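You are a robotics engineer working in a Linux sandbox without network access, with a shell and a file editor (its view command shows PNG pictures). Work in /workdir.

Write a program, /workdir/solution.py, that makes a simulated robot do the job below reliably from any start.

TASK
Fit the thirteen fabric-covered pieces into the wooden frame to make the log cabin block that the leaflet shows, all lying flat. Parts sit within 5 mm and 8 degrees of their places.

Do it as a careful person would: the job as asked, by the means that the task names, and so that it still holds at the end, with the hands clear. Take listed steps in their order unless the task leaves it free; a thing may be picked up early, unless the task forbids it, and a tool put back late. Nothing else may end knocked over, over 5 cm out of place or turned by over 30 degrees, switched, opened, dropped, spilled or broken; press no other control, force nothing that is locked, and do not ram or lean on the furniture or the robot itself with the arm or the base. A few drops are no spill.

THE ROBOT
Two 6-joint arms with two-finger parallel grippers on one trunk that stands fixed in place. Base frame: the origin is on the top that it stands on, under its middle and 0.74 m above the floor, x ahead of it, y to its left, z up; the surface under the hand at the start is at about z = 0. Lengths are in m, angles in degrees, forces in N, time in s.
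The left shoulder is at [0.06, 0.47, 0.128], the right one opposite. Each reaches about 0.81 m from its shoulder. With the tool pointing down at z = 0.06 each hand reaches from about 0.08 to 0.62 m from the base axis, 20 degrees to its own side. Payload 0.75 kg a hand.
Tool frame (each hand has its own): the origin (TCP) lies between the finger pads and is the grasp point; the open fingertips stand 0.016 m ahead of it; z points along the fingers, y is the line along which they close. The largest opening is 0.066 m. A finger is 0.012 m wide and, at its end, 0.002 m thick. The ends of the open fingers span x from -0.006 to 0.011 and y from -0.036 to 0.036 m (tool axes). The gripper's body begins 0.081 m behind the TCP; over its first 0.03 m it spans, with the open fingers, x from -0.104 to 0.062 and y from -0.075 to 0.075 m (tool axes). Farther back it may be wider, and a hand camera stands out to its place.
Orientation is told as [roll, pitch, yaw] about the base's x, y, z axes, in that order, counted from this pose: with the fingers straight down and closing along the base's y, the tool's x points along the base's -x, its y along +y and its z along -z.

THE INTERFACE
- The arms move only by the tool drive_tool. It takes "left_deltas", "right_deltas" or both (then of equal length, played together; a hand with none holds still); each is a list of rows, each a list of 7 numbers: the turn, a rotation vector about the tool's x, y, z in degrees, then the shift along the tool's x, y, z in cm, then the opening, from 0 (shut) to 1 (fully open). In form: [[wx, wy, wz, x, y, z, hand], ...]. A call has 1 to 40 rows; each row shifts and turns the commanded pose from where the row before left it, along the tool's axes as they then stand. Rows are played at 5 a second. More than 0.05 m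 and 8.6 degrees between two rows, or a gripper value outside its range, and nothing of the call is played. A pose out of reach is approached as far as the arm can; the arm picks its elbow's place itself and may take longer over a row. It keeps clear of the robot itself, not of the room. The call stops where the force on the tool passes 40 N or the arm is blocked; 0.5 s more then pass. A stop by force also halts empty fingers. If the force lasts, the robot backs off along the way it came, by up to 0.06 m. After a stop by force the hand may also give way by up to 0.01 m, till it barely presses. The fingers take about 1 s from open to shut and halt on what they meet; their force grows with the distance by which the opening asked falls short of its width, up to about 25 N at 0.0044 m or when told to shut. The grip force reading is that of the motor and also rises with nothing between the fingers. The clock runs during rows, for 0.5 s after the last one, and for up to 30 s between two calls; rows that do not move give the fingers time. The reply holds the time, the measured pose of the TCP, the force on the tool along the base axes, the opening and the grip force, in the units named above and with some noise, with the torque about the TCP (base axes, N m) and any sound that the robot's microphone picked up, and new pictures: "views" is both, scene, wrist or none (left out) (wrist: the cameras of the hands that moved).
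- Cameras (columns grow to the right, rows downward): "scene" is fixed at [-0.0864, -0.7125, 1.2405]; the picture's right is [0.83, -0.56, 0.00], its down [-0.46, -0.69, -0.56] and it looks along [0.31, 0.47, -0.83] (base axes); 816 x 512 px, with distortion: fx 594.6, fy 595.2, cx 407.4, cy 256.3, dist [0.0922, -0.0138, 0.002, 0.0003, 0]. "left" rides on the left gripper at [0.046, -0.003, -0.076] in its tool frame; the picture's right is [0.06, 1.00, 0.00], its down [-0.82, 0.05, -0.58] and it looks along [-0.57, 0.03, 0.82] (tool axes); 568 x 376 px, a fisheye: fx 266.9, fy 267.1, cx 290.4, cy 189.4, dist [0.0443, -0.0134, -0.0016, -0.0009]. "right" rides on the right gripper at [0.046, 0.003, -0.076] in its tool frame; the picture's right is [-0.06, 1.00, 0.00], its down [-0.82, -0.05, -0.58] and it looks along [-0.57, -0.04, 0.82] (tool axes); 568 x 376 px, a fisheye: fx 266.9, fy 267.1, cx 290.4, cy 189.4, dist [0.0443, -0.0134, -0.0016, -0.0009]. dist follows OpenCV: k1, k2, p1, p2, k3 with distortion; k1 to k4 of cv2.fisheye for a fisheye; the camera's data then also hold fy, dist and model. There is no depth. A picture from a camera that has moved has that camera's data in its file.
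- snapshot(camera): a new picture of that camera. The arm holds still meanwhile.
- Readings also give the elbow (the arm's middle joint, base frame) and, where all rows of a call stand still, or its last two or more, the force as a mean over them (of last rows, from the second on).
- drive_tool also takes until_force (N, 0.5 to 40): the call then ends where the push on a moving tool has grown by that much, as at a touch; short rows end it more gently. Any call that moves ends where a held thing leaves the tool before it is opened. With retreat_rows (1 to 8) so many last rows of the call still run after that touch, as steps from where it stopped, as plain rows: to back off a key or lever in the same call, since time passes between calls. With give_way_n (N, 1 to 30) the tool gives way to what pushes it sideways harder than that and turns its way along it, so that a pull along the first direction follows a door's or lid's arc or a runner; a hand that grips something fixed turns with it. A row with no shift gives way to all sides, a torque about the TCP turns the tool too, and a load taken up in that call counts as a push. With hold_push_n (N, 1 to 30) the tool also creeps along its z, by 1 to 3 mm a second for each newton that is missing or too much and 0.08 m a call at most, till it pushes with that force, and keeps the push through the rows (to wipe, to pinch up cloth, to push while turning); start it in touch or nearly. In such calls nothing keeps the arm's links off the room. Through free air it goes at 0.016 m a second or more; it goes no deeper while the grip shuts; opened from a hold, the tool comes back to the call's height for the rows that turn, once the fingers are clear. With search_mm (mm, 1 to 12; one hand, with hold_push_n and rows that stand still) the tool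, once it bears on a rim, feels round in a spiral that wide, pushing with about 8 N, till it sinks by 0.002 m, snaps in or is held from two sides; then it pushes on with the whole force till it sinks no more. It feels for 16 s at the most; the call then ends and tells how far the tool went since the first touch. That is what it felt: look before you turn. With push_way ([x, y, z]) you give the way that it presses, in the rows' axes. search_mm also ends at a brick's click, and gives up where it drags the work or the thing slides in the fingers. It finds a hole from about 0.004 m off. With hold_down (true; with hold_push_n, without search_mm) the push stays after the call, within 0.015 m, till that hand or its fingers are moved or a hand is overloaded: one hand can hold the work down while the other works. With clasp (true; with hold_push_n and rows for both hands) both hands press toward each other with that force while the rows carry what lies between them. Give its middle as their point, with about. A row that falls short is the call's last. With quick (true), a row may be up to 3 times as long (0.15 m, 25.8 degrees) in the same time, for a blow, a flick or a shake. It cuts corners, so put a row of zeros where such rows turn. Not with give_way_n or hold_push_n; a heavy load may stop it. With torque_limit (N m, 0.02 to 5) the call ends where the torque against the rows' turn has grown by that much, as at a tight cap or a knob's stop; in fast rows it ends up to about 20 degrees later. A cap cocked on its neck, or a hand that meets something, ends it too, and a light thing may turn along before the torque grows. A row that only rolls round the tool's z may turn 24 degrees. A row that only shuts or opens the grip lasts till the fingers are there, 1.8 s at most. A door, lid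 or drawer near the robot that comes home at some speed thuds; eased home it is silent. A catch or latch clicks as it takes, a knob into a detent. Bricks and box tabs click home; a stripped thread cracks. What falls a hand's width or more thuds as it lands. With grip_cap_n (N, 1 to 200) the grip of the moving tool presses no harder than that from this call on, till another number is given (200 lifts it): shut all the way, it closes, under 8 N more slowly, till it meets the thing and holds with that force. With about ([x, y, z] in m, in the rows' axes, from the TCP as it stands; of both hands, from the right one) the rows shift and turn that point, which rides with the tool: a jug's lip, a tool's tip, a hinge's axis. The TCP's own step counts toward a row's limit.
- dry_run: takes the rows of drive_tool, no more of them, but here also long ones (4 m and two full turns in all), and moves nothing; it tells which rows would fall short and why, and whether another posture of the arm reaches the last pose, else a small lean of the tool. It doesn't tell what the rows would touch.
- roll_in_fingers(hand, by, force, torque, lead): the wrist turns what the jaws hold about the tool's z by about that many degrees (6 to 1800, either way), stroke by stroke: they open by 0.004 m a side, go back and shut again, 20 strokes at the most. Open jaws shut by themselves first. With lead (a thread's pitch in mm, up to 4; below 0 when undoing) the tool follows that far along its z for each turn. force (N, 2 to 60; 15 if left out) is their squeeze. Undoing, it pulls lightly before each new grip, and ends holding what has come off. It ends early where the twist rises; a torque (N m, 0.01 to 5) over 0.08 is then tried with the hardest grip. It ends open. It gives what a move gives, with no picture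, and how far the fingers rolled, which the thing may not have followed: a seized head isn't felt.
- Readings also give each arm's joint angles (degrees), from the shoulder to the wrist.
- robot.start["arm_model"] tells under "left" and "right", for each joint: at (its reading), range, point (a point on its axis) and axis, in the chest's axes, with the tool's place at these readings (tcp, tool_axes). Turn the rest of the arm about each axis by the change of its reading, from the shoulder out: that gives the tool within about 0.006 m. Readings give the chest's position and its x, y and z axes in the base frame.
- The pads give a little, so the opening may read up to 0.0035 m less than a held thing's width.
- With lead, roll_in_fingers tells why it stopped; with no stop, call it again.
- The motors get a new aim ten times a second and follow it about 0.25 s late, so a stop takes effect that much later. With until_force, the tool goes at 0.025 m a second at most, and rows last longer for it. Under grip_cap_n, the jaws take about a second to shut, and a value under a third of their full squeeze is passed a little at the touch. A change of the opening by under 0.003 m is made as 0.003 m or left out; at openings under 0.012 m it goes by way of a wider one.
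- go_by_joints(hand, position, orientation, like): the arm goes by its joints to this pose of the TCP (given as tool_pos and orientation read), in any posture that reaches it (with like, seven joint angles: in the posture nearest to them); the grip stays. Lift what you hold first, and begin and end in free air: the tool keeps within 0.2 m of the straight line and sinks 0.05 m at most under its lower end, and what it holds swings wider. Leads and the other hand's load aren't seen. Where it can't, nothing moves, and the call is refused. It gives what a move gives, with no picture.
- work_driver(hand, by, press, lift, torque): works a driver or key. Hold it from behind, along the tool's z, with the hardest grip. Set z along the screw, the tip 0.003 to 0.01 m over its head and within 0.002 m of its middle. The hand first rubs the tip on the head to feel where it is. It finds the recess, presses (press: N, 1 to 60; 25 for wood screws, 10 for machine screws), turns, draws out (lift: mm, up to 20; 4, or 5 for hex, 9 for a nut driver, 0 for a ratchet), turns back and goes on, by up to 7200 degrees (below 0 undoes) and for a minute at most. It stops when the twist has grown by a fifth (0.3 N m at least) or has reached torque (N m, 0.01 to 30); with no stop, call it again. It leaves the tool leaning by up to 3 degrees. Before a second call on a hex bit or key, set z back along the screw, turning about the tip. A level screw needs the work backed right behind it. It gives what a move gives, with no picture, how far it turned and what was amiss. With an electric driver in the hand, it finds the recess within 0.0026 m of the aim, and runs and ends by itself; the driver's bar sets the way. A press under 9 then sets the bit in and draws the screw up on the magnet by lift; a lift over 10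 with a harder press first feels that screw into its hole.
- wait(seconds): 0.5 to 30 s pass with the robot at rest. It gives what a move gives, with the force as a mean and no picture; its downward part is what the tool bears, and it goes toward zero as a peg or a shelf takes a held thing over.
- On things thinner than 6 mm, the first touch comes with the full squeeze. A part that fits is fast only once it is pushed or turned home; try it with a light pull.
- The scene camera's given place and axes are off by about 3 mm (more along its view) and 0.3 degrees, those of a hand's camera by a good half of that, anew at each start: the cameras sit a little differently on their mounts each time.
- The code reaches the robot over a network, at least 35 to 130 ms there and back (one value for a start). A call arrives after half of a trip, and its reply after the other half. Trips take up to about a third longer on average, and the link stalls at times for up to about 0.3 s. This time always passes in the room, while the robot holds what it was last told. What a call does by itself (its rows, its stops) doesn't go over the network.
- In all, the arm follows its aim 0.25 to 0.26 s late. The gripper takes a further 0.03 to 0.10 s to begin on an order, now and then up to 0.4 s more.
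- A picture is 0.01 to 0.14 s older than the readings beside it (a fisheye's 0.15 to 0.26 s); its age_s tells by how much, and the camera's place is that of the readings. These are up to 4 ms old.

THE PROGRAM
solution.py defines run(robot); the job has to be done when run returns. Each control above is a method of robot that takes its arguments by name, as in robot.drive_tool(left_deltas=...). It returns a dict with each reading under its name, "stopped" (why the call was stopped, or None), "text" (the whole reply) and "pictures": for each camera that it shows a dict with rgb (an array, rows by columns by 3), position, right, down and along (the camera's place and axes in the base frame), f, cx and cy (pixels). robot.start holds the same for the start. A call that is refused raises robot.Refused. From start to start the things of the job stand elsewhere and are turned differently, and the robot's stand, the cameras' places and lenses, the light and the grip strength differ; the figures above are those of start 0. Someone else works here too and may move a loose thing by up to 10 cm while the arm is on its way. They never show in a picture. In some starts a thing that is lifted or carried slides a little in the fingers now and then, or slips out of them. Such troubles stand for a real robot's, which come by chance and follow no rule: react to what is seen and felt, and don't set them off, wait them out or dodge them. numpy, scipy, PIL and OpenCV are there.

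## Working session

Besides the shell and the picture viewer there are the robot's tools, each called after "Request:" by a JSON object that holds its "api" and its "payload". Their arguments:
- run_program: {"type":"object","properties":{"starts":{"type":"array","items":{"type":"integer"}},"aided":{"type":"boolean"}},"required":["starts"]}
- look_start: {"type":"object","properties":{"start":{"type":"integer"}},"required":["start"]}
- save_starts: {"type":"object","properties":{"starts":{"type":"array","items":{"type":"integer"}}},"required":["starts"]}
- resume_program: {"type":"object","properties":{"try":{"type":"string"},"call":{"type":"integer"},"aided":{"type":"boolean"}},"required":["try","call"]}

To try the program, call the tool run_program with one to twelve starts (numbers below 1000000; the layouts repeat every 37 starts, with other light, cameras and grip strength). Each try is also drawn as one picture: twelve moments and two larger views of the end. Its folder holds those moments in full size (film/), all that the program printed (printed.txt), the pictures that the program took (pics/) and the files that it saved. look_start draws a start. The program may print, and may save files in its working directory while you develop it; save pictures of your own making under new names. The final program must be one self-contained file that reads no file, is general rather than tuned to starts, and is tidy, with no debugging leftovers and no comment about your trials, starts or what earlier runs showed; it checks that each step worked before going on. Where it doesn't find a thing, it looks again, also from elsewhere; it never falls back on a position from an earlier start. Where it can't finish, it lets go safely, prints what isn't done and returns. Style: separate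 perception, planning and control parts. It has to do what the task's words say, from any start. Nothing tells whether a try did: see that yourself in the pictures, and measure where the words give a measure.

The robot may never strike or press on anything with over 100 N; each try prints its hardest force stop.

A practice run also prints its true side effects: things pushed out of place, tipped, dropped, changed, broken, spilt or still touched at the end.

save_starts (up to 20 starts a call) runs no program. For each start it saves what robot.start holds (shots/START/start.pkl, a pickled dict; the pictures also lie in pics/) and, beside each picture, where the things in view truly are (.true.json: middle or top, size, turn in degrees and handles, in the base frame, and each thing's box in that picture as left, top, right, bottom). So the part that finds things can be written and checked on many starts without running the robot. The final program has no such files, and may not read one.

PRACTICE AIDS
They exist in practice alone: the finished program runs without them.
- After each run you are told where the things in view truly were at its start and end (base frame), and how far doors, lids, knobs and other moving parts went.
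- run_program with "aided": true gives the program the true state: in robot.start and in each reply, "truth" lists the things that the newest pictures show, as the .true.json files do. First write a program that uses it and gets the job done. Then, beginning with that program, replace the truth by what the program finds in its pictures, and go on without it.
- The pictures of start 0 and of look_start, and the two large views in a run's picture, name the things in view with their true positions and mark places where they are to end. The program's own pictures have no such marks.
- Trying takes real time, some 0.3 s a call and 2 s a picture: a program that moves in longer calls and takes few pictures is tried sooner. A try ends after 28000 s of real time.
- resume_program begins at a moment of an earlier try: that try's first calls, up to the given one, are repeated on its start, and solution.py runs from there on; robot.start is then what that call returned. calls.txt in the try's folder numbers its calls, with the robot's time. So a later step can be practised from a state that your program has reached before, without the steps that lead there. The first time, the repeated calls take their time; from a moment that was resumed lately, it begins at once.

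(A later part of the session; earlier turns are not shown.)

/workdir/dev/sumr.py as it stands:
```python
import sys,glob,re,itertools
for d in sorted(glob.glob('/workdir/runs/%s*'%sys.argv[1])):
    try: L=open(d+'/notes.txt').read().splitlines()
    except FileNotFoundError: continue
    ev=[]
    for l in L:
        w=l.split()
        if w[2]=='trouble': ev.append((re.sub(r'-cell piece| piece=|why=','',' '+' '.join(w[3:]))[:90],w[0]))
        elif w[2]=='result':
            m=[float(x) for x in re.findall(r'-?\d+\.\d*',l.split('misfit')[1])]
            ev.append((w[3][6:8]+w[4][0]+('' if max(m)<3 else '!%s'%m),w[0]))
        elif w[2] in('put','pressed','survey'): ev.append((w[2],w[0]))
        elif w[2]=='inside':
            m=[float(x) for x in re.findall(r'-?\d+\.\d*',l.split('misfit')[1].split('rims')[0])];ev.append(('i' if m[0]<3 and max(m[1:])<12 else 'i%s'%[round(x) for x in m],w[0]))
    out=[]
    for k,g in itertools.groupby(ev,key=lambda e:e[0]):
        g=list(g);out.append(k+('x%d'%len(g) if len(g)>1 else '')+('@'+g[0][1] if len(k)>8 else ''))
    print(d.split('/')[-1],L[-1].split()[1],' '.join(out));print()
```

Request:
{"api": "run_program", "payload": {"starts": [37,42,50,62,59,67,56,39,43,72], "aided": true}}

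```text
start 37: the program ran to its end; ended at 1228 s after 865 calls; force stops 0; side effects: none; picture: runs/014_start37/film.png
truly, at the start (base frame, m): block frame middle [0.35, -0.04, 0.01], turned -90.0 degrees; fabric square middle [0.393, 0.299, 0.016], turned 6.0 degrees; fabric square middle [0.031, -0.108, 0.01], turned -37.0 degrees; short fabric log middle [0.512, 0.351, 0.01], turned 5.0 degrees; short fabric log middle [0.312, -0.407, 0.016], turned -90.0 degrees; short fabric log middle [0.344, 0.365, 0.015], turned -83.0 degrees; short fabric log middle [0.361, -0.221, 0.016], turned -88.0 degrees; long fabric log middle [0.252, -0.478, 0.014], turned -94.0 degrees; long fabric log middle [0.213, -0.284, 0.014], turned -120.0 degrees; long fabric log middle [0.437, -0.318, 0.016], turned -15.0 degrees; long fabric log middle [0.197, 0.144, 0.01], turned -51.0 degrees; long fabric log middle [0.312, -0.273, 0.016], turned -90.0 degrees; long fabric log middle [0.505, 0.292, 0.013], turned -169.0 degrees; long fabric log middle [0.352, 0.169, 0.016], turned -45.0 degrees; large design board middle [0.34, -0.315, 0.003], turned -90.0 degrees; small design board middle [0.358, 0.23, 0.003], turned -85.0 degrees
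truly, at the end (base frame, m): block frame middle [0.35, -0.041, 0.01], turned -91.0 degrees; fabric square middle [0.352, -0.041, 0.02], turned 89.0 degrees; fabric square middle [0.35, -0.067, 0.02], turned -1.0 degrees; short fabric log middle [0.324, -0.053, 0.02], turned -91.0 degrees; short fabric log middle [0.338, -0.015, 0.02], turned -1.0 degrees; short fabric log middle [0.377, -0.041, 0.02], turned 89.0 degrees; short fabric log middle [0.35, -0.091, 0.02], turned -1.0 degrees; long fabric log middle [0.299, -0.053, 0.02], turned -91.0 degrees; long fabric log middle [0.338, 0.01, 0.02], turned -1.0 degrees; long fabric log middle [0.401, -0.041, 0.02], turned 89.0 degrees; long fabric log middle [0.35, -0.116, 0.02], turned 179.0 degrees; long fabric log middle [0.275, -0.053, 0.02], turned -91.0 degrees; long fabric log middle [0.338, 0.035, 0.02], turned -1.0 degrees; long fabric log middle [0.426, -0.041, 0.02], turned -91.0 degrees; log cabin leaflet middle [0.604, -0.027, 0.133], turned -86.0 degrees; large design board middle [0.34, -0.315, 0.003], turned -90.0 degrees

start 42: the program ran to its end; ended at 1164 s after 738 calls; force stops 0; side effects: none; picture: runs/014_start42/film.png
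truly, at the start (base frame, m): block frame middle [0.33, 0.06, 0.01], turned -90.0 degrees; fabric square middle [0.095, -0.014, 0.01], turned 133.0 degrees; fabric square middle [0.469, -0.033, 0.01], turned 122.0 degrees; short fabric log middle [0.449, 0.266, 0.013], turned 143.0 degrees; short fabric log middle [0.312, -0.307, 0.016], turned -90.0 degrees; short fabric log middle [0.221, 0.367, 0.013], turned 179.0 degrees; short fabric log middle [0.465, -0.21, 0.015], turned 162.0 degrees; long fabric log middle [0.233, -0.098, 0.016], turned -17.0 degrees; long fabric log middle [0.147, -0.146, 0.01], turned -84.0 degrees; long fabric log middle [0.368, -0.27, 0.016], turned -90.0 degrees; long fabric log middle [0.107, 0.282, 0.01], turned 147.0 degrees; long fabric log middle [0.312, -0.173, 0.016], turned -90.0 degrees; long fabric log middle [0.334, 0.237, 0.016], turned -150.0 degrees; long fabric log middle [0.33, 0.536, 0.01], turned -148.0 degrees; large design board middle [0.34, -0.215, 0.003], turned -90.0 degrees; small design board middle [0.34, 0.335, 0.003], turned -90.0 degrees
truly, at the end (base frame, m): block frame middle [0.331, 0.058, 0.01], turned -91.0 degrees; fabric square middle [0.333, 0.058, 0.02], turned 89.0 degrees; fabric square middle [0.332, 0.034, 0.02], turned -91.0 degrees; short fabric log middle [0.305, 0.045, 0.02], turned 89.0 degrees; short fabric log middle [0.319, 0.084, 0.02], turned 179.0 degrees; short fabric log middle [0.358, 0.056, 0.02], turned 89.0 degrees; short fabric log middle [0.331, 0.007, 0.02], turned 178.0 degrees; long fabric log middle [0.28, 0.047, 0.02], turned -91.0 degrees; long fabric log middle [0.319, 0.109, 0.02], turned -1.0 degrees; long fabric log middle [0.382, 0.057, 0.02], turned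 -91.0 degrees; long fabric log middle [0.33, -0.018, 0.02], turned -1.0 degrees; long fabric log middle [0.256, 0.047, 0.02], turned -91.0 degrees; long fabric log middle [0.32, 0.133, 0.02], turned 179.0 degrees; long fabric log middle [0.407, 0.056, 0.02], turned 89.0 degrees; small design board middle [0.34, 0.335, 0.003], turned -90.0 degrees; yellow t-shirt middle [0.521, -0.522, -0.001], its own corners (two of the hem, then the upper outer ends) [[0.289, -0.359, 0.002], [0.289, -0.692, 0.002], [0.633, -0.704, -0.087], [0.636, -0.273, 0.003]], the middle of its top edge [0.724, -0.525, 0.002], 100% lying open

start 50: the program ran to its end; ended at 1157 s after 742 calls; force stops 0; side effects: none; picture: runs/014_start50/film.png
truly, at the start (base frame, m): block frame middle [0.348, 0.069, 0.01], turned -84.0 degrees; fabric square middle [0.197, 0.089, 0.01], turned 154.0 degrees; fabric square middle [0.461, -0.095, 0.014], turned 112.0 degrees; short fabric log middle [0.175, 0.223, 0.01], turned -159.0 degrees; short fabric log middle [0.319, -0.3, 0.016], turned -88.0 degrees; short fabric log middle [0.326, 0.513, 0.013], turned 94.0 degrees; short fabric log middle [0.44, -0.188, 0.016], turned -152.0 degrees; long fabric log middle [0.238, -0.289, 0.016], turned -154.0 degrees; long fabric log middle [0.088, -0.161, 0.01], turned -42.0 degrees; long fabric log middle [0.373, -0.26, 0.016], turned -88.0 degrees; long fabric log middle [0.515, 0.399, 0.01], turned 29.0 degrees; long fabric log middle [0.314, -0.165, 0.016], turned -88.0 degrees; long fabric log middle [0.394, 0.314, 0.016], turned -84.0 degrees; long fabric log middle [0.299, 0.351, 0.016], turned 109.0 degrees; large design board middle [0.343, -0.206, 0.003], turned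 -88.0 degrees; small design board middle [0.334, 0.35, 0.003], turned -84.0 degrees
truly, at the end (base frame, m): block frame middle [0.348, 0.067, 0.01], turned -84.0 degrees; fabric square middle [0.349, 0.069, 0.02], turned -175.0 degrees; fabric square middle [0.352, 0.044, 0.02], turned 5.0 degrees; short fabric log middle [0.324, 0.054, 0.02], turned 96.0 degrees; short fabric log middle [0.332, 0.092, 0.02], turned -174.0 degrees; short fabric log middle [0.374, 0.071, 0.02], turned -84.0 degrees; short fabric log middle [0.354, 0.019, 0.02], turned -175.0 degrees; long fabric log middle [0.299, 0.051, 0.02], turned -84.0 degrees; long fabric log middle [0.331, 0.116, 0.02], turned 6.0 degrees; long fabric log middle [0.399, 0.073, 0.02], turned -84.0 degrees; long fabric log middle [0.356, -0.007, 0.02], turned -174.0 degrees; long fabric log middle [0.274, 0.047, 0.02], turned -84.0 degrees; long fabric log middle [0.328, 0.141, 0.02], turned -174.0 degrees; long fabric log middle [0.423, 0.075, 0.02], turned 96.0 degrees; small design board middle [0.333, 0.35, 0.003], turned -84.0 degrees; yellow t-shirt middle [0.521, -0.522, -0.001], its own corners (two of the hem, then the upper outer ends) [[0.289, -0.359, 0.002], [0.289, -0.692, 0.002], [0.633, -0.704, -0.087], [0.636, -0.273, 0.003]], the middle of its top edge [0.724, -0.525, 0.002], 100% lying open

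start 62: the program ran to its end; ended at 1498 s after 950 calls; force stops 0; side effects: none; picture: runs/014_start62/film.png
truly, at the start (base frame, m): block frame middle [0.298, 0.116, 0.01], turned -90.0 degrees; fabric square middle [0.398, 0.257, 0.01], turned 106.0 degrees; fabric square middle [0.271, -0.021, 0.013], turned -119.0 degrees; short fabric log middle [0.189, 0.645, 0.01], turned -150.0 degrees; short fabric log middle [0.245, -0.143, 0.016], turned 167.0 degrees; short fabric log middle [0.328, 0.308, 0.016], turned 163.0 degrees; short fabric log middle [0.345, -0.05, 0.016], turned 83.0 degrees; long fabric log middle [0.163, -0.261, 0.015], turned 30.0 degrees; long fabric log middle [0.065, -0.129, 0.01], turned -66.0 degrees; long fabric log middle [0.311, -0.22, 0.016], turned -92.0 degrees; long fabric log middle [0.463, 0.478, 0.01], turned 77.0 degrees; long fabric log middle [0.434, -0.133, 0.014], turned 178.0 degrees; long fabric log middle [0.188, 0.398, 0.01], turned 90.0 degrees; long fabric log middle [0.234, 0.415, 0.016], turned -90.0 degrees; yellow t-shirt middle [0.471, -0.472, -0.001], its own corners (two of the hem, then the upper outer ends) [[0.24, -0.308, 0.002], [0.24, -0.642, 0.002], [0.584, -0.654, -0.087], [0.586, -0.223, 0.003]], the middle of its top edge [0.674, -0.475, 0.002], 100% lying open; small design board middle [0.29, 0.385, 0.003], turned -90.0 degrees
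truly, at the end (base frame, m): block frame middle [0.299, 0.118, 0.01], turned -91.0 degrees; fabric square middle [0.3, 0.12, 0.02], turned 89.0 degrees; fabric square middle [0.3, 0.095, 0.02], turned -1.0 degrees; short fabric log middle [0.273, 0.108, 0.02], turned 89.0 degrees; short fabric log middle [0.287, 0.145, 0.02], turned -1.0 degrees; short fabric log middle [0.325, 0.118, 0.02], turned 89.0 degrees; short fabric log middle [0.299, 0.068, 0.02], turned 179.0 degrees; long fabric log middle [0.248, 0.108, 0.02], turned 89.0 degrees; long fabric log middle [0.286, 0.169, 0.02], turned -1.0 degrees; long fabric log middle [0.35, 0.118, 0.02], turned -91.0 degrees; long fabric log middle [0.299, 0.043, 0.02], turned 179.0 degrees; long fabric log middle [0.223, 0.107, 0.02], turned -91.0 degrees; long fabric log middle [0.287, 0.194, 0.02], turned 179.0 degrees; long fabric log middle [0.374, 0.117, 0.02], turned 89.0 degrees; small design board middle [0.29, 0.385, 0.003], turned -90.0 degrees; yellow t-shirt middle [0.471, -0.472, -0.001], its own corners (two of the hem, then the upper outer ends) [[0.24, -0.308, 0.002], [0.24, -0.642, 0.002], [0.584, -0.654, -0.087], [0.586, -0.223, 0.003]], the middle of its top edge [0.674, -0.475, 0.002], 100% lying open

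start 59: the program ran to its end; ended at 1636 s after 1044 calls; force stops 0; side effects: none; picture: runs/014_start59/film.png
truly, at the start (base frame, m): block frame middle [0.338, 0.013, 0.01], turned -91.0 degrees; fabric square middle [0.474, 0.199, 0.01], turned 160.0 degrees; fabric square middle [0.408, -0.261, 0.016], turned -13.0 degrees; short fabric log middle [0.184, 0.238, 0.01], turned -19.0 degrees; short fabric log middle [0.312, -0.357, 0.016], turned -90.0 degrees; short fabric log middle [0.344, 0.16, 0.016], turned 3.0 degrees; short fabric log middle [0.464, -0.147, 0.014], turned -134.0 degrees; long fabric log middle [0.221, -0.336, 0.015], turned 170.0 degrees; long fabric log middle [0.187, -0.153, 0.013], turned -38.0 degrees; long fabric log middle [0.368, -0.32, 0.016], turned -90.0 degrees; long fabric log middle [0.296, 0.376, 0.016], turned -81.0 degrees; long fabric log middle [0.312, -0.223, 0.016], turned -90.0 degrees; long fabric log middle [0.527, 0.373, 0.01], turned 96.0 degrees; long fabric log middle [0.116, 0.332, 0.01], turned -147.0 degrees; large design board middle [0.34, -0.265, 0.003], turned -90.0 degrees; small design board middle [0.34, 0.285, 0.003], turned -90.0 degrees
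truly, at the end (base frame, m): block frame middle [0.345, 0.011, 0.01], turned -92.0 degrees; fabric square middle [0.346, 0.012, 0.02], turned 88.0 degrees; fabric square middle [0.346, -0.015, 0.02], turned -2.0 degrees; short fabric log middle [0.318, -0.004, 0.02], turned -92.0 degrees; short fabric log middle [0.335, 0.037, 0.02], turned 178.0 degrees; short fabric log middle [0.371, 0.011, 0.02], turned -92.0 degrees; short fabric log middle [0.355, -0.09, 0.03], turned 133.0 degrees; long fabric log middle [0.294, -0.001, 0.02], turned 88.0 degrees; long fabric log middle [0.335, 0.062, 0.02], turned 178.0 degrees; long fabric log middle [0.396, 0.01, 0.02], turned -92.0 degrees; long fabric log middle [0.343, -0.117, 0.01], turned 177.0 degrees; long fabric log middle [0.269, 0.0, 0.02], turned -92.0 degrees; long fabric log middle [0.335, 0.087, 0.02], turned -2.0 degrees; long fabric log middle [0.42, 0.009, 0.02], turned 88.0 degrees; large design board middle [0.34, -0.265, 0.003], turned -90.0 degrees; small design board middle [0.34, 0.285, 0.003], turned -90.0 degrees

start 67: the program ran to its end; ended at 1406 s after 845 calls; force stops 0; side effects: none; picture: runs/014_start67/film.png
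truly, at the start (base frame, m): block frame middle [0.348, -0.036, 0.01], turned -91.0 degrees; fabric square middle [0.117, 0.291, 0.01], turned 33.0 degrees; fabric square middle [0.42, -0.177, 0.014], turned -25.0 degrees; short fabric log middle [0.156, 0.15, 0.01], turned 127.0 degrees; short fabric log middle [0.423, -0.249, 0.016], turned -177.0 degrees; short fabric log middle [0.32, 0.498, 0.01], turned 51.0 degrees; short fabric log middle [0.413, -0.302, 0.016], turned -7.0 degrees; long fabric log middle [0.258, -0.414, 0.016], turned -91.0 degrees; long fabric log middle [0.132, -0.174, 0.01], turned -117.0 degrees; long fabric log middle [0.48, -0.286, 0.01], turned -87.0 degrees; long fabric log middle [0.481, 0.317, 0.01], turned -73.0 degrees; long fabric log middle [0.326, -0.266, 0.016], turned 108.0 degrees; long fabric log middle [0.475, 0.208, 0.014], turned -3.0 degrees; long fabric log middle [0.3, 0.207, 0.016], turned -125.0 degrees; small design board middle [0.34, 0.235, 0.003], turned -90.0 degrees; large design board middle [0.34, -0.315, 0.003], turned -90.0 degrees
truly, at the end (base frame, m): block frame middle [0.351, -0.043, 0.01], turned -91.0 degrees; fabric square middle [0.353, -0.042, 0.02], turned 179.0 degrees; fabric square middle [0.352, -0.069, 0.02], turned 88.0 degrees; short fabric log middle [0.325, -0.056, 0.02], turned -91.0 degrees; short fabric log middle [0.34, -0.017, 0.02], turned 179.0 degrees; short fabric log middle [0.377, -0.045, 0.02], turned -91.0 degrees; short fabric log middle [0.349, -0.094, 0.02], turned 179.0 degrees; long fabric log middle [0.3, -0.055, 0.02], turned -91.0 degrees; long fabric log middle [0.34, 0.008, 0.02], turned -1.0 degrees; long fabric log middle [0.402, -0.045, 0.02],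 turned -91.0 degrees; long fabric log middle [0.349, -0.119, 0.02], turned 179.0 degrees; long fabric log middle [0.276, -0.054, 0.02], turned 89.0 degrees; long fabric log middle [0.341, 0.032, 0.02], turned -1.0 degrees; long fabric log middle [0.427, -0.045, 0.02], turned 89.0 degrees; large design board middle [0.34, -0.315, 0.003], turned -90.0 degrees; small design board middle [0.34, 0.235, 0.003], turned -90.0 degrees

start 56: the program ran to its end; ended at 1339 s after 821 calls; force stops 0; side effects: none; picture: runs/014_start56/film.png
truly, at the start (base frame, m): block frame middle [0.311, -0.035, 0.01], turned -85.0 degrees; fabric square middle [0.459, 0.053, 0.01], turned 123.0 degrees; fabric square middle [0.464, -0.12, 0.01], turned 122.0 degrees; short fabric log middle [0.382, 0.309, 0.016], turned -89.0 degrees; short fabric log middle [0.497, -0.304, 0.013], turned 44.0 degrees; short fabric log middle [0.282, 0.136, 0.016], turned 169.0 degrees; short fabric log middle [0.422, -0.21, 0.016], turned 47.0 degrees; long fabric log middle [0.246, -0.368, 0.015], turned 42.0 degrees; long fabric log middle [0.23, -0.23, 0.015], turned 177.0 degrees; long fabric log middle [0.393, -0.37, 0.016], turned -87.0 degrees; long fabric log middle [0.318, 0.355, 0.016], turned 92.0 degrees; long fabric log middle [0.333, -0.276, 0.016], turned -87.0 degrees; long fabric log middle [0.551, 0.267, 0.01], turned 32.0 degrees; long fabric log middle [0.221, 0.283, 0.015], turned 123.0 degrees; small design board middle [0.323, 0.245, 0.003], turned -87.0 degrees; large design board middle [0.363, -0.316, 0.003], turned -87.0 degrees
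truly, at the end (base frame, m): block frame middle [0.312, -0.031, 0.01], turned -86.0 degrees; fabric square middle [0.312, -0.03, 0.02], turned 94.0 degrees; fabric square middle [0.315, -0.057, 0.02], turned 4.0 degrees; short fabric log middle [0.287, -0.047, 0.02], turned -86.0 degrees; short fabric log middle [0.299, -0.006, 0.02], turned 4.0 degrees; short fabric log middle [0.338, -0.028, 0.02], turned 94.0 degrees; short fabric log middle [0.315, -0.082, 0.02], turned -176.0 degrees; long fabric log middle [0.262, -0.048, 0.02], turned 94.0 degrees; long fabric log middle [0.296, 0.019, 0.02], turned 4.0 degrees; long fabric log middle [0.362, -0.027, 0.02], turned -86.0 degrees; long fabric log middle [0.317, -0.106, 0.02], turned -176.0 degrees; long fabric log middle [0.238, -0.049, 0.02], turned -86.0 degrees; long fabric log middle [0.294, 0.043, 0.02], turned -176.0 degrees; long fabric log middle [0.387, -0.025, 0.02], turned 94.0 degrees; large design board middle [0.363, -0.316, 0.003], turned -87.0 degrees; yellow t-shirt middle [0.521, -0.622, -0.001], its own corners (two of the hem, then the upper outer ends) [[0.289, -0.459, 0.002], [0.289, -0.792, 0.002], [0.633, -0.804, -0.087], [0.636, -0.373, 0.003]], the middle of its top edge [0.724, -0.625, 0.002], 100% lying open

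start 39: the program ran to its end; ended at 1160 s after 808 calls; force stops 0; side effects: none; picture: runs/014_start39/film.png
truly, at the start (base frame, m): block frame middle [0.298, -0.002, 0.01], turned -92.0 degrees; fabric square middle [0.413, 0.296, 0.01], turned -19.0 degrees; fabric square middle [0.307, 0.153, 0.013], turned -96.0 degrees; short fabric log middle [0.218, 0.401, 0.016], turned -22.0 degrees; short fabric log middle [0.262, -0.357, 0.016], turned -90.0 degrees; short fabric log middle [0.204, 0.316, 0.016], turned -71.0 degrees; short fabric log middle [0.318, -0.185, 0.016], turned -90.0 degrees; long fabric log middle [0.008, -0.287, 0.01], turned -88.0 degrees; long fabric log middle [0.172, -0.216, 0.015], turned 116.0 degrees; long fabric log middle [0.426, -0.222, 0.01], turned 94.0 degrees; long fabric log middle [0.157, 0.167, 0.01], turned 95.0 degrees; long fabric log middle [0.262, -0.223, 0.016], turned -90.0 degrees; long fabric log middle [0.281, 0.241, 0.016], turned -8.0 degrees; long fabric log middle [0.467, 0.435, 0.01], turned -118.0 degrees; small design board middle [0.283, 0.294, 0.003], turned -88.0 degrees; large design board middle [0.29, -0.265, 0.003], turned -90.0 degrees
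truly, at the end (base frame, m): block frame middle [0.299, -0.003, 0.01], turned -93.0 degrees; fabric square middle [0.413, 0.296, 0.01], turned -19.0 degrees; fabric square middle [0.307, 0.153, 0.013], turned -96.0 degrees; short fabric log middle [0.218, 0.401, 0.016], turned -22.0 degrees; short fabric log middle [0.262, -0.357, 0.016], turned -90.0 degrees; short fabric log middle [0.204, 0.316, 0.016], turned -71.0 degrees; short fabric log middle [0.318, -0.185, 0.016], turned -90.0 degrees; long fabric log middle [0.008, -0.287, 0.01], turned -88.0 degrees; long fabric log middle [0.29, 0.048, 0.02], turned -3.0 degrees; long fabric log middle [0.35, -0.005, 0.02], turned 87.0 degrees; long fabric log middle [0.295, -0.078, 0.02], turned 177.0 degrees; long fabric log middle [0.224, -0.011, 0.02], turned -94.0 degrees; long fabric log middle [0.291, 0.073, 0.02], turned -3.0 degrees; long fabric log middle [0.375, -0.007, 0.02], turned 87.0 degrees; small design board middle [0.283, 0.294, 0.003], turned -88.0 degrees; yellow t-shirt middle [0.471, -0.572, -0.001], its own corners (two of the hem, then the upper outer ends) [[0.239, -0.409, 0.002], [0.239, -0.742, 0.002], [0.583, -0.754, -0.087], [0.586, -0.323, 0.003]], the middle of its top edge [0.674, -0.575, 0.002], 100% lying open

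start 43: the program ran to its end; ended at 1460 s after 906 calls; force stops 0; side effects: none; picture: runs/014_start43/film.png
truly, at the start (base frame, m): block frame middle [0.28, 0.06, 0.01], turned -90.0 degrees; fabric square middle [0.427, 0.138, 0.01], turned 19.0 degrees; fabric square middle [0.358, -0.105, 0.016], turned 100.0 degrees; short fabric log middle [0.387, 0.446, 0.016], turned -141.0 degrees; short fabric log middle [0.262, -0.307, 0.016], turned -90.0 degrees; short fabric log middle [0.118, 0.187, 0.01], turned 24.0 degrees; short fabric log middle [0.318, -0.135, 0.016], turned -90.0 degrees; long fabric log middle [0.169, -0.227, 0.015], turned 2.0 degrees; long fabric log middle [0.093, -0.081, 0.01], turned -89.0 degrees; long fabric log middle [0.4, -0.201, 0.016], turned 52.0 degrees; long fabric log middle [0.323, 0.384, 0.016], turned -96.0 degrees; long fabric log middle [0.262, -0.173, 0.016], turned -90.0 degrees; long fabric log middle [0.421, 0.267, 0.014], turned 112.0 degrees; long fabric log middle [0.196, 0.368, 0.013], turned 59.0 degrees; small design board middle [0.317, 0.33, 0.003], turned -96.0 degrees; large design board middle [0.29, -0.215, 0.003], turned -90.0 degrees
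truly, at the end (base frame, m): block frame middle [0.285, 0.088, 0.01], turned -92.0 degrees; fabric square middle [0.285, 0.087, 0.02], turned -2.0 degrees; fabric square middle [0.284, 0.062, 0.02], turned 178.0 degrees; short fabric log middle [0.26, 0.076, 0.02], turned 88.0 degrees; short fabric log middle [0.274, 0.113, 0.02], turned -2.0 degrees; short fabric log middle [0.311, 0.086, 0.02], turned 88.0 degrees; short fabric log middle [0.283, 0.038, 0.02], turned 178.0 degrees; long fabric log middle [0.234, 0.077, 0.02], turned -92.0 degrees; long fabric log middle [0.275, 0.14, 0.02], turned -2.0 degrees; long fabric log middle [0.335, 0.086, 0.02], turned 88.0 degrees; long fabric log middle [0.282, 0.013, 0.02], turned 178.0 degrees; long fabric log middle [0.209, 0.079, 0.02], turned -92.0 degrees; long fabric log middle [0.275, 0.164, 0.02], turned 178.0 degrees; long fabric log middle [0.36, 0.086, 0.02], turned -92.0 degrees; small design board middle [0.317, 0.33, 0.003], turned -96.0 degrees; yellow t-shirt middle [0.471, -0.522, -0.001], its own corners (two of the hem, then the upper outer ends) [[0.239, -0.359, 0.002], [0.239, -0.692, 0.002], [0.583, -0.704, -0.087], [0.586, -0.273, 0.003]], the middle of its top edge [0.674, -0.525, 0.002], 100% lying open

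start 72: the program ran to its end; ended at 1155 s after 710 calls; force stops 1, the hardest at 40 N; side effects: none; picture: runs/014_start72/film.png
truly, at the start (base frame, m): block frame middle [0.33, 0.06, 0.01], turned -90.0 degrees; fabric square middle [0.231, 0.346, 0.01], turned 175.0 degrees; fabric square middle [0.45, -0.169, 0.016], turned 42.0 degrees; short fabric log middle [0.546, 0.335, 0.01], turned 90.0 degrees; short fabric log middle [0.464, -0.232, 0.016], turned 12.0 degrees; short fabric log middle [0.439, 0.427, 0.016], turned 81.0 degrees; short fabric log middle [0.469, -0.063, 0.013], turned 93.0 degrees; long fabric log middle [0.083, -0.088, 0.01], turned 22.0 degrees; long fabric log middle [0.223, -0.372, 0.01], turned -58.0 degrees; long fabric log middle [0.383, -0.265, 0.016], turned -88.0 degrees; long fabric log middle [0.457, 0.311, 0.015], turned 27.0 degrees; long fabric log middle [0.323, -0.17, 0.016], turned -88.0 degrees; long fabric log middle [0.178, 0.232, 0.01], turned 91.0 degrees; long fabric log middle [0.303, 0.371, 0.016], turned -94.0 degrees; large design board middle [0.352, -0.211, 0.003], turned -88.0 degrees; small design board middle [0.357, 0.337, 0.003], turned -94.0 degrees
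truly, at the end (base frame, m): block frame middle [0.331, 0.059, 0.01], turned -91.0 degrees; fabric square middle [0.332, 0.061, 0.02], turned 1.0 degrees; fabric square middle [0.33, 0.034, 0.02], turned 91.0 degrees; short fabric log middle [0.305, 0.047, 0.02], turned -91.0 degrees; short fabric log middle [0.318, 0.086, 0.02], turned -1.0 degrees; short fabric log middle [0.357, 0.058, 0.02], turned -91.0 degrees; short fabric log middle [0.331, 0.009, 0.02], turned -1.0 degrees; long fabric log middle [0.28, 0.047, 0.02], turned -91.0 degrees; long fabric log middle [0.319, 0.11, 0.02], turned -1.0 degrees; long fabric log middle [0.382, 0.059, 0.02], turned -91.0 degrees; long fabric log middle [0.33, -0.016, 0.02], turned -1.0 degrees; long fabric log middle [0.255, 0.048, 0.02], turned -91.0 degrees; long fabric log middle [0.319, 0.135, 0.02], turned 179.0 degrees; long fabric log middle [0.406, 0.058, 0.02], turned 89.0 degrees; small design board middle [0.357, 0.337, 0.003], turned -94.0 degrees; yellow t-shirt middle [0.521, -0.522, -0.001], its own corners (two of the hem, then the upper outer ends) [[0.289, -0.359, 0.002], [0.289, -0.692, 0.002], [0.633, -0.704, -0.087], [0.636, -0.273, 0.003]], the middle of its top edge [0.724, -0.525, 0.002], 100% lying open
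```

```bash
cd /workdir; python3 dev/sumr.py 014; cat runs/014*/said.txt | sort | uniq -c; cat /tmp/p0 | grep -E 'NON|LOOP|#|room|:[3-9]|>[2-9]'; echo; cat /tmp/p1 | grep -E 'NON|LOOP|#|:[3-9]|>[2-9]'; wc -l /tmp/p0 /tmp/p1
```

```text
014_start37 t1205 survey put i bl7 blue 6 it is not where it was expected@102 survey blue 6 it sits askew in the fingers@152 put i bl6 i pi6 put i pi5 i pu5 i pu4 i ye4 i ye3 put i te3 i te2 i wh2 put i wh1 put i re1 bl7 bl6 pi5 pu5 pu4 te3 te2 wh2 red 1 fell short@733 red 1 no clear way to park an armx11@745

014_start39 t1143 survey i bl7 i bl6 i pi6 put i pi5 i[1, 8, 14]@236 pu5 i[1, 13, 13]@271 pu4 yellow 4 no arm reaches it@290 survey yellow 4 no arm reaches it@340 survey yellow 4 no arm reaches it@388 survey yellow 4 no arm reaches it@432 survey yellow 4 no arm reaches it@476 survey yellow 4 no arm reaches it@520 survey yellow 4 no arm reaches it@568 survey yellow 4 no arm reaches it@616 survey yellow 4 no arm reaches it@664 survey yellow 4 no arm reaches it@712 survey yellow 4 no arm reaches it@760 survey yellow 4 no arm reaches it@808

014_start42 t1156 survey i bl7 i bl6 i pi6 i pi5 i pu5 put i pu4 i[3, 9, 8]@318 ye4 i ye3 i te3 put i te2 i wh2 white 1 it does not sit in the fingers as it should@505 put i[6, 9, 9]@542 i wh1 red 1 it needs another grip@571 put i re1![3.1, 1.3, 0.2]@625 red 1 the fingers did not shut on its sides@638 re1 pu5 ye3 wh2 white 1 the fingers did not shut on its sides@687 wh1 red 1 the fingers did not shut on its sides@708 re1 wh2

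014_start43 t1448 survey blue 7 it needs another grip@43 i bl7 i bl6 i pi6 i pi5 i pu5 purple 4 it sits askew in the fingers@231 put i pu4 i ye4 i[1, 12, 12]@338 ye3 i te3 put i te2 i wh2 i wh1 red 1 the fingers did not shut on its sides@523 red 1 it is not where it was expected@530 survey i re1 bl7 pi5 pu5 ye3 teal 2 the fingers did not shut on its sidesx9@653 te2 white 2 it is not where it was expected@795 survey wh2 white 1 no arm reaches it@836 survey wh1 wh2 wh1

014_start50 t1150 survey i bl7 i bl6 i pi6 i pi5 put i[1, 13, 12]@236 pu5 put i pu4 i[3, 12, 10]@323 ye4 i[1, 12, 12]@363 ye3 i pressed te3 put i te2 white 2 the fingers did not shut on its sides@491 white 2 it is not where it was expected@498 survey i wh2 white 1 it needs another grip@581 put i wh1 i re1 yellow 3 the fingers did not shut on its sides@704 ye3 wh2x2

014_start56 t1327 survey i bl7 blue 6 it sits askew in the fingers@87 put i bl6 i pi6 put i pi5 i[2, 2, 14]@255 pu5 i pu4 i ye4 i ye3 i te3 i te2 i wh2 put white 1 the frame is not where it was@504 survey i wh1 put i re1 pi5 pu5 pu4 te2 wh2 red 1 the fingers did not shut on its sides@693 red 1 it needs another gripx2@700 red 1 the fingers did not shut on its sidesx3@719 red 1 it needs another grip@759 red 1 the fingers did not shut on its sidesx2@775 red 1 fell short@791 red 1 it needs another grip@799 red 1 the fingers did not shut on its sides@816

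014_start59 t1626 survey blue 7 it needs another grip@43 blue 7 it sits askew in the fingers@53 put i bl7 i bl6 i pi6 put i pi5 i pu5 put i pu4 i ye4 i[2, 12, 13]@387 ye3 i te3 put i te2 i wh2 i wh1 red 1 it needs another grip@567 i[3, 19, 19]@596 i[2, 18, 17]@611 i[1, 16, 15]@630 red 1 it is not where it was expected@637 survey red 1 the fingers did not shut on its sides@685 re1 pu5 yellow 3 the fingers did not shut on its sidesx3@723 ye3 te3 te2 white 2 stopped in row 4 (left hand): the held thing left the tool; the commanded pose is @786 survey white 2 the fingers did not shut on its sidesx8@839 white 2 it is not where it was expected@951 survey white 2 it is not where it was expected@992 survey white 2 the fingers did not shut on its sides@1040

014_start62 t1491 survey i bl7 i bl6 i pi6 survey i pi5 put i pu5 put i pu4 put i[1, 12, 10]@501 ye4 i[1, 12, 12]@534 ye3 i te3 put i[2, 14, 14]@622 te2 i wh2 i wh1 i re1 pi6 ye4 yellow 3 the fingers did not shut on its sidesx8@757 ye3 wh2 pi6 ye4 yellow 3 the fingers did not shut on its sidesx6@882 ye3 wh2

014_start67 t1394 survey put i bl7 i bl6 i pi6 put i pi5 i pressed pu5 i pu4 i ye4 i ye3 put i te3 i te2 i wh2 i wh1 put i re1 bl7 bl6 purple 5 the fingers did not shut on its sidesx2@646 pu5 purple 4 the fingers did not shut on its sidesx4@679 pu4 te3 red 1 it needs another grip@738 red 1 the fingers did not shut on its sidesx4@752 re1 bl7 pu5 pu4 te3 re1

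014_start72 t1146 survey blue 7 stopped in row 4 (left hand): the force on the tool passed its limit at 40 N (the r@46 blue 7 it is not where it was expected@52 survey i bl7 i bl6 i pi6 i pi5 i[2, 6, 13]@275 pu5 put i pu4 i ye4 yellow 3 it sits askew in the fingers@392 put i ye3 i te3 put i te2 i wh2 i wh1 i re1 pi5 pu5 wh2 wh1 wh2 wh1

      1 Could not go on: no clear way to park an arm.
      2 Not fitted: red 1-cell piece
      1 Not fitted: white 2-cell piece, white 1-cell piece, red 1-cell piece
      1 Not fitted: yellow 4-cell piece, yellow 3-cell piece, teal 3-cell piece, teal 2-cell piece, white 2-cell piece, white 1-cell piece, red 1-cell piece
      1 Trying again with the blue 6-cell piece: it is not where it was expected.
      2 Trying again with the blue 6-cell piece: it sits askew in the fingers.
      1 Trying again with the blue 7-cell piece: it is not where it was expected.
      2 Trying again with the blue 7-cell piece: it needs another grip.
      1 Trying again with the blue 7-cell piece: it sits askew in the fingers.
      1 Trying again with the blue 7-cell piece: stopped in row 4 (left hand): the force on the tool passed its limit at 40 N (the readings are from after the stop); the commanded pose is now the measured one.
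      1 Trying again with the purple 4-cell piece: it sits askew in the fingers.
      4 Trying again with the purple 4-cell piece: the fingers did not shut on its sides.
      2 Trying again with the purple 5-cell piece: the fingers did not shut on its sides.
      2 Trying again with the red 1-cell piece: fell short.
      2 Trying again with the red 1-cell piece: it is not where it was expected.
      7 Trying again with the red 1-cell piece: it needs another grip.
     11 Trying again with the red 1-cell piece: no clear way to park an arm.
     15 Trying again with the red 1-cell piece: the fingers did not shut on its sides.
      9 Trying again with the teal 2-cell piece: the fingers did not shut on its sides.
      1 Trying again with the white 1-cell piece: it does not sit in the fingers as it should.
      1 Trying again with the white 1-cell piece: it needs another grip.
      1 Trying again with the white 1-cell piece: no arm reaches it.
      1 Trying again with the white 1-cell piece: the fingers did not shut on its sides.
      1 Trying again with the white 1-cell piece: the frame is not where it was.
      4 Trying again with the white 2-cell piece: it is not where it was expected.
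      1 Trying again with the white 2-cell piece: stopped in row 4 (left hand): the held thing left the tool; the commanded pose is now the measured one.
     10 Trying again with the white 2-cell piece: the fingers did not shut on its sides.
      1 Trying again with the yellow 3-cell piece: it sits askew in the fingers.
     18 Trying again with the yellow 3-cell piece: the fingers did not shut on its sides.
     12 Trying again with the yellow 4-cell piece: no arm reaches it.

1 0 bl6 r0:0.0F l0:0.0>0.0|pu4 NONE [  22. -186.] 14s
11 0 bl6 r0:0.0F l0:0.0>0.0|pu4 r0:0.0F l0:0.0>0.0|te2 NONE [544. 251.] 8s
15 0 bl7 l0:0.0S l-24:0.0>0.7|bl6 r-32o2:0.0F l-8:0.2>0.0|pu5 l16r12:0.6S r16:0.0>0.0|ye3 l16:0.8F r0:0.0>0.0|re1 NONE [ 560. -254.] 18s
20 0 bl7 l0:0.0S r-8:0.9>0.0|pu5 l0:0.0S r-8:0.9>0.0|pu4 NONE [ 175. -423.]|te2 l-8:0.0S r-8:0.0>0.0 20s
27 0 bl7 l0o2r24:1.0S l-8:0.0>0.0|bl6 r0:0.0F l0:0.0>0.0|pi5 r-8o3:0.8F r-8:0.1>0.0|pu4 r0:0.0F l0:0.0>0.0|te2 NONE [554. 289.] 9s
31 0 bl7 l0:0.0S r-8:0.9>0.0|ye3 NONE [564.  31.] 9s
32 0 bl7 l0r24:0.0S r-16:0.5>0.0|pu5 l0:0.0S l-24:0.0>0.5|ye3 l0:0.0S r16:0.0>0.0|re1 NONE [561.  38.] 16s
34 0 bl7 l0:0.0S r-8:0.9>0.0|ye3 l0:0.0S r16:0.1>0.0|te3 r16r12:0.4S r0:0.0>0.0|re1 NONE [ 44. -77.] 16s
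  37 /tmp/p0
  37 /tmp/p1
  74 total
```

```bash
cd /workdir && for s in 37 43 67 62; do grep -E ' check ' runs/014_start$s/notes.txt | head -13 | sed 's/-cell piece//; s/piece=//; s/misfit=//; s/^[0-9]* t[0-9]* check//' | tr '\n' '|'; echo; echo; done; dev/show 014_start59 555 800 'step|frame'
```

```text
 blue 7 q=0.44 cover=0.95 [ 0.4 -0.5 -0.1]| blue 6 q=0.25 cover=0.96 [ 0.8 -0.5  1.4]| pink 6 q=0.93 cover=0.71 [0.9 0.4 0. ]| pink 5 q=0.93 cover=-0.01 [11.2  1.9 -1.3]| purple 5 q=0.22 cover=0.79 [ 6.8  3.7 -1.6]| purple 4 q=0.09 cover=0.66 [ 6.2 -2.2  3.4]| yellow 4 q=0.97 cover=0.9 [1.2 0.9 0.3]| yellow 3 q=0.97 cover=0.97 [ 0.9  1.1 -0. ]| teal 3 q=0.87 cover=0.71 [7.3 0.9 0.8]| teal 2 q=0.8 cover=0.45 [ 7.3 -1.3  2.8]| white 2 q=0.18 cover=0.78 [ 7.6  1.1 -0.5]| white 1 q=0.92 cover=1.0 [0.9 0.7 0.8]| red 1 q=0.87 cover=0.81 [5.1 0.6 1.3]|

 blue 7 q=0.44 cover=0.96 [ 0.1  0.4 -0.4]| blue 6 q=1.0 cover=0.97 [ 0.8 -0.4  1. ]| pink 6 q=0.95 cover=0.71 [ 0.4 -1.5 -0.6]| pink 5 q=0.85 cover=-0.02 [10.8  2.2 -1.8]| purple 5 q=0.28 cover=0.82 [ 4.9  4.8 -1.1]| purple 4 q=0.98 cover=0.83 [ 1.3 -1.3  1.4]| yellow 4 q=0.89 cover=0.89 [ 1.3 -0.3 -1.4]| yellow 3 q=0.22 cover=0.21 [ 7.8  2.2 -2.6]| teal 3 q=0.95 cover=0.99 [ 1.5 -0.3  0.4]| teal 2 q=0.81 cover=0.8 [ 4.7 -1.   0.7]| white 2 q=0.34 cover=0.85 [ 8.9 -1.5  1.1]| white 1 q=0.22 cover=0.97 [ 2.5 -0.4  0.7]| red 1 q=0.96 cover=1.0 [ 3.5  1.5 -1.2]|

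 blue 7 q=0.42 cover=0.87 [ 1.5 -1.4  0.3]| blue 6 q=0.26 cover=0.97 [ 0.8 -0.6  0. ]| pink 6 q=0.91 cover=0.87 [ 0.9  0.8 -0.4]| pink 5 q=0.99 cover=0.82 [ 0.6  0.5 -0.4]| purple 5 q=0.13 cover=0.9 [ 6.7 -4.8  0.2]| purple 4 q=0.03 cover=0.86 [ 1.6  2.3 -1.3]| yellow 4 q=0.98 cover=0.93 [ 0.7  0.  -0.2]| yellow 3 q=0.92 cover=0.96 [ 1.   0.7 -0.6]| teal 3 q=0.87 cover=0.6 [ 7.2 -0.3  0.6]| teal 2 q=0.98 cover=0.97 [ 1.2 -0.2  1.3]| white 2 q=0.9 cover=0.89 [ 1.3  0.6 -0.1]| white 1 q=0.87 cover=0.99 [ 1.2 -0.1 -1. ]| red 1 q=0.89 cover=0.97 [ 5.  -1.6  1. ]|

 blue 7 q=0.99 cover=0.0 [ 1.4 -1.4 -0.9]| blue 6 q=0.99 cover=0.97 [ 1.1  0.6 -1.6]| pink 6 q=0.89 cover=0.51 [ 8.1  0.7 -1. ]| pink 5 q=1.0 cover=0.77 [ 1.2  0.2 -0.4]| purple 5 q=0.96 cover=0.86 [ 1.6 -0.8 -1. ]| purple 4 q=0.97 cover=0.82 [ 0.7 -0.2  0.7]| yellow 4 q=0.21 cover=0.37 [ 8.6 -2.2  0.7]| yellow 3 q=0.24 cover=0.65 [10.3 -0.9 -2.1]| teal 3 q=0.7 cover=0.98 [ 2.1 -1.2 -0.9]| teal 2 q=0.68 cover=0.94 [ 1.2 -0.1 -4.1]| white 2 q=0.22 cover=0.95 [17.8 -0.6 -0.4]| white 1 q=0.76 cover=0.74 [3.3 1.  1.8]| red 1 q=0.7 cover=1.0 [ 2.4  2.4 -1. ]|

560 t836 piece q0.98 n74 g11 [-0.2 -0.0  0.9|-1.14  1.27  2.55] c1.00
560 t836 result piece=white 1 misfit=[1.1 1.2 1.2]
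564 t849 plan red 1 left direct 1 lean -24 along 0.00 roll 0
567 t851 piece q0.88 n74 g11 [ 1.3 -0.3 -1.1|-1.45  8.85 -2.88] c1.00
567 t851 trouble piece=red 1 why=it needs another grip
570 t864 plan red 1 left direct 1 lean 24 along 0.00 roll 0
573 t866 piece q0.94 n65 g11 [ 2.0 -0.4  0.6|-3.30  8.60  3.14] c1.00
577 t872 shut gap=0.0234 [ 0.6  0.5 -1.1| 0.10  0.02  0.21]
579 t874 held q0.56 n24 g1 [-0.9  0.2  0.9|-0.01 -0.03 -0.37] hand [ 0.3  0.2 16.6|-0.07 -23.97  0.37]
583 t890 held q0.50 n22 g1 [ 1.4 -0.1 -1.0| 0.06 -9.84 -0.62] hand [-1.4  0.1 17.0|-0.07 -33.81  1.00]
585 t892 held q0.59 n31 g1 [-0.1 -0.2  1.9|-0.05  0.17  0.15] hand [-0.3 -0.2 15.5| 0.43 -33.64  0.99]
596 t907 held q0.45 n19 g1 [-0.2 -0.0  4.3| 0.02  1.90  0.27] hand [ 2.3 -0.1 12.0| 0.33 -31.73  0.68]
596 t907 inside misfit=[ 2.7 19.4 18.7]
598 t910 held q0.62 n34 g1 [ 0.5  0.1 -5.7| 0.02 -1.82  0.43] hand [-1.1  0.0 16.6| 0.30 -33.56  0.21]
600 t913 held q0.59 n32 g1 [ 0.0 -0.1  0.2| 0.02 -0.02 -0.52] hand [-1.1  0.0 16.5|-0.13 -33.58  0.63]
611 t927 held q0.52 n22 g1 [-0.4  0.2  4.1| 0.02  1.85  0.20] hand [ 1.5  0.1 13.3| 0.25 -31.72  0.54]
611 t927 inside misfit=[ 2.2 18.  17.2]
613 t930 held q0.57 n31 g1 [ 0.5 -0.0 -4.4| 0.01 -1.67  0.14] hand [-1.2  0.1 16.8| 0.19 -33.40  0.37]
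615 t933 held q0.51 n21 g1 [-0.1 -0.1  0.3| 0.02  0.10 -0.07] hand [-1.0  0.0 16.6| 0.07 -33.30  0.42]
630 t951 held q0.50 n21 g1 [-0.2  0.2  4.9| 0.00  1.86  0.22] hand [ 1.9  0.2 12.6| 0.18 -31.43  0.22]
630 t951 inside misfit=[ 1.4 15.7 15. ]
637 t958 piece q0.41 n27 g11 [-1.5 -1.2 -6.1|-5.84 -1.42 -2.42] c1.00
637 t958 trouble piece=red 1 why=it is not where it was expected
673 t1004 find leaflet q0.94 [507.  -6.] -0.1
673 t1004 survey missing []
675 t1018 plan red 1 right direct 1 lean -8 along 0.00 roll 0
678 t1020 piece q0.96 n24 g11 [-4.1 -0.1  4.2|-0.34  4.42 -16.21] c0.99
685 t1031 shut gap=0.0 [-8.9  4.1  1.0| 0.03  0.43  0.75]
685 t1031 trouble piece=red 1 why=the fingers did not shut on its sides
689 t1037 plan red 1 right direct 1 lean -8 along 0.00 roll 0
692 t1039 piece q0.88 n43 g11 [ 1.5  1.0 -1.5| 3.61  0.89  1.58] c1.00
692 t1039 result piece=red 1 misfit=[2.2 1.7 0.8]
708 t1073 check piece=blue 7 q=0.96 cover=0.93 misfit=[ 1.7 -0.1 -1.9]
708 t1073 check piece=blue 6 q=1.0 cover=0.97 misfit=[ 0.7 -0.2  1.8]
708 t1073 check piece=pink 6 q=0.94 cover=0.8 misfit=[1.  0.4 0.5]
708 t1073 check piece=pink 5 q=1.0 cover=0.88 misfit=[ 0.5  0.9 -0.9]
708 t1073 check piece=purple 5 q=0.27 cover=0.92 misfit=[ 6.  -4.4 -3.7]
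708 t1073 check piece=purple 4 q=0.99 cover=0.83 misfit=[ 0.9 -0.   2.1]
708 t1073 check piece=yellow 4 q=0.97 cover=0.94 misfit=[1.  0.8 0.5]
708 t1073 check piece=yellow 3 q=0.14 cover=0.95 misfit=[ 4.9  1.1 -1.3]
708 t1073 check piece=teal 3 q=0.28 cover=0.96 misfit=[ 1.2 -0.5 -0.3]
708 t1073 check piece=teal 2 q=0.72 cover=-0.59 misfit=[ 8.6  2.2 -2.1]
708 t1073 check piece=white 2 q=0.06 cover=0.83 misfit=[ 7.3 -0.1 -0.6]
708 t1073 check piece=white 1 q=0.1 cover=1.0 misfit=[ 1.5  0.1 -1.3]
708 t1073 check piece=red 1 q=0.81 cover=0.55 misfit=[6.9 0.7 0.6]
710 t1084 plan purple 5 right direct 1 lean -16 along 0.00 roll 0
713 t1086 piece q1.00 n89 g11 [-1.1  0.9  1.1| 7.36 -0.18  0.15] c0.89
713 t1086 result piece=purple 5 misfit=[0.8 0.8 1.2]
715 t1095 plan yellow 3 right direct 1 lean 0 along 0.00 roll 0
718 t1096 piece q0.72 n60 g11 [ 0.1 -1.3  3.5|-28.77 -4.24 -0.76] c0.93
723 t1106 shut gap=0.0014 [ 3.2 -5.0 -0.7|-0.54  0.19  0.10]
723 t1106 trouble piece=yellow 3 why=the fingers did not shut on its sides
729 t1124 plan yellow 3 right direct 0 lean 0 along 0.00 roll 0
732 t1126 piece q0.66 n48 g11 [-0.6  3.7 -0.9|-6.22  5.12  3.03] c0.94
740 t1138 shut gap=0.0 [ 3.6 -5.0 -0.9|-0.12 -0.10 -0.51]
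740 t1138 trouble piece=yellow 3 why=the fingers did not shut on its sides
744 t1144 plan yellow 3 right direct 0 lean 0 along 0.00 roll 0
747 t1146 piece q0.84 n79 g11 [ 2.1  1.2 -2.2|-19.00 -7.17 -4.24] c0.98
753 t1156 shut gap=0.0 [-1.3  1.0  0.5|-0.07 -0.04 -0.09]
753 t1156 trouble piece=yellow 3 why=the fingers did not shut on its sides
758 t1171 plan yellow 3 right direct 1 lean 0 along 0.00 roll 0
761 t1173 piece q0.90 n97 g11 [-0.2  1.7 -2.8|-5.10  1.45  0.81] c0.97
761 t1173 result piece=yellow 3 misfit=[ 1.4 -0.2 -0.2]
763 t1181 plan teal 3 right direct 1 lean -8 along 0.00 roll 0
766 t1183 piece q0.94 n79 g11 [ 6.3 -2.8 -0.3|-0.47  1.08 -0.18] c0.97
766 t1183 result piece=teal 3 misfit=[ 1.5  0.4 -1. ]
771 t1202 plan teal 2 left direct 1 lean 8 along 0.00 roll 0
774 t1204 piece q0.99 n74 g11 [-1.6 -5.6 -0.6| 2.11 -2.10  0.89] c1.00
774 t1204 result piece=teal 2 misfit=[ 1.  -1.5  0.3]
776 t1212 plan white 2 left direct 1 lean -8 along 0.00 roll 0
779 t1214 piece q0.74 n52 g11 [-0.5  4.3 -5.4| 9.03 -1.01  0.70] c0.78
785 t1223 shut gap=0.0227 [-0.8 -2.5  7.2|-0.86 -0.29 -0.02]
786 t1225 trouble piece=white 2 why=stopped in row 4 (left hand): the held thing left the tool; the commanded pose is now the measured one
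```

```bash
cd /workdir && rm -f v/a.jpg; cd dev; python3 mont.py 2 0.6 ../runs/014_start59/n573_piece.jpg ../runs/014_start59/n637_piece.jpg >/dev/null; cp ../v/a.jpg ../v/b.jpg; cat mont.py; python3 - <<'E'
import cv2,numpy as np
R='/workdir/runs/014_start59/'
ims=[cv2.imread(R+f)[180:600,330:830] for f in('n579_held.jpg','n583_held.jpg','n585_held.jpg','n596_held.jpg')]
a=cv2.imread(R+'n573_piece.jpg');ims+=[a[100:520,330:830],a[100:520,1136+330:1136+830]]
cv2.imwrite('/workdir/v/a.jpg',np.vstack([np.hstack(ims[:3]),np.hstack(ims[3:])]))
E
(python3 dump.py 014 014_start59 014_start37 014_start42 014_start50 014_start56 > /tmp/d1 2>&1 & python3 dump.py 014 014_start43 014_start62 014_start67 014_start72 > /tmp/d2 2>&1 &)
```

```text
import sys,cv2,numpy as np
def mont(ims,out,cols=3,sc=1.0,labels=None):
    ims=[cv2.resize(i,None,fx=sc,fy=sc,interpolation=cv2.INTER_CUBIC if sc>1 else cv2.INTER_AREA) for i in ims]
    h=max(i.shape[0] for i in ims);w=max(i.shape[1] for i in ims)
    ims=[cv2.copyMakeBorder(i,0,h-i.shape[0],0,w-i.shape[1],0) for i in ims]
    if labels:
        for i,l in zip(ims,labels): cv2.putText(i,str(l),(4,16),0,.5,(0,0,0),3);cv2.putText(i,str(l),(4,16),0,.5,(0,255,255),1)
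    while len(ims)%cols: ims.append(ims[0]*0)
    cv2.imwrite(out,np.vstack([np.hstack(ims[k:k+cols]) for k in range(0,len(ims),cols)]),[1,92] if out.endswith('jpg') else [])
if __name__=='__main__':
    fs=sys.argv[3:]
    mont([cv2.imread(f) for f in fs],'/workdir/v/a.jpg',int(sys.argv[1]),float(sys.argv[2]),[f.split('/')[-1][:-4] for f in fs])
```

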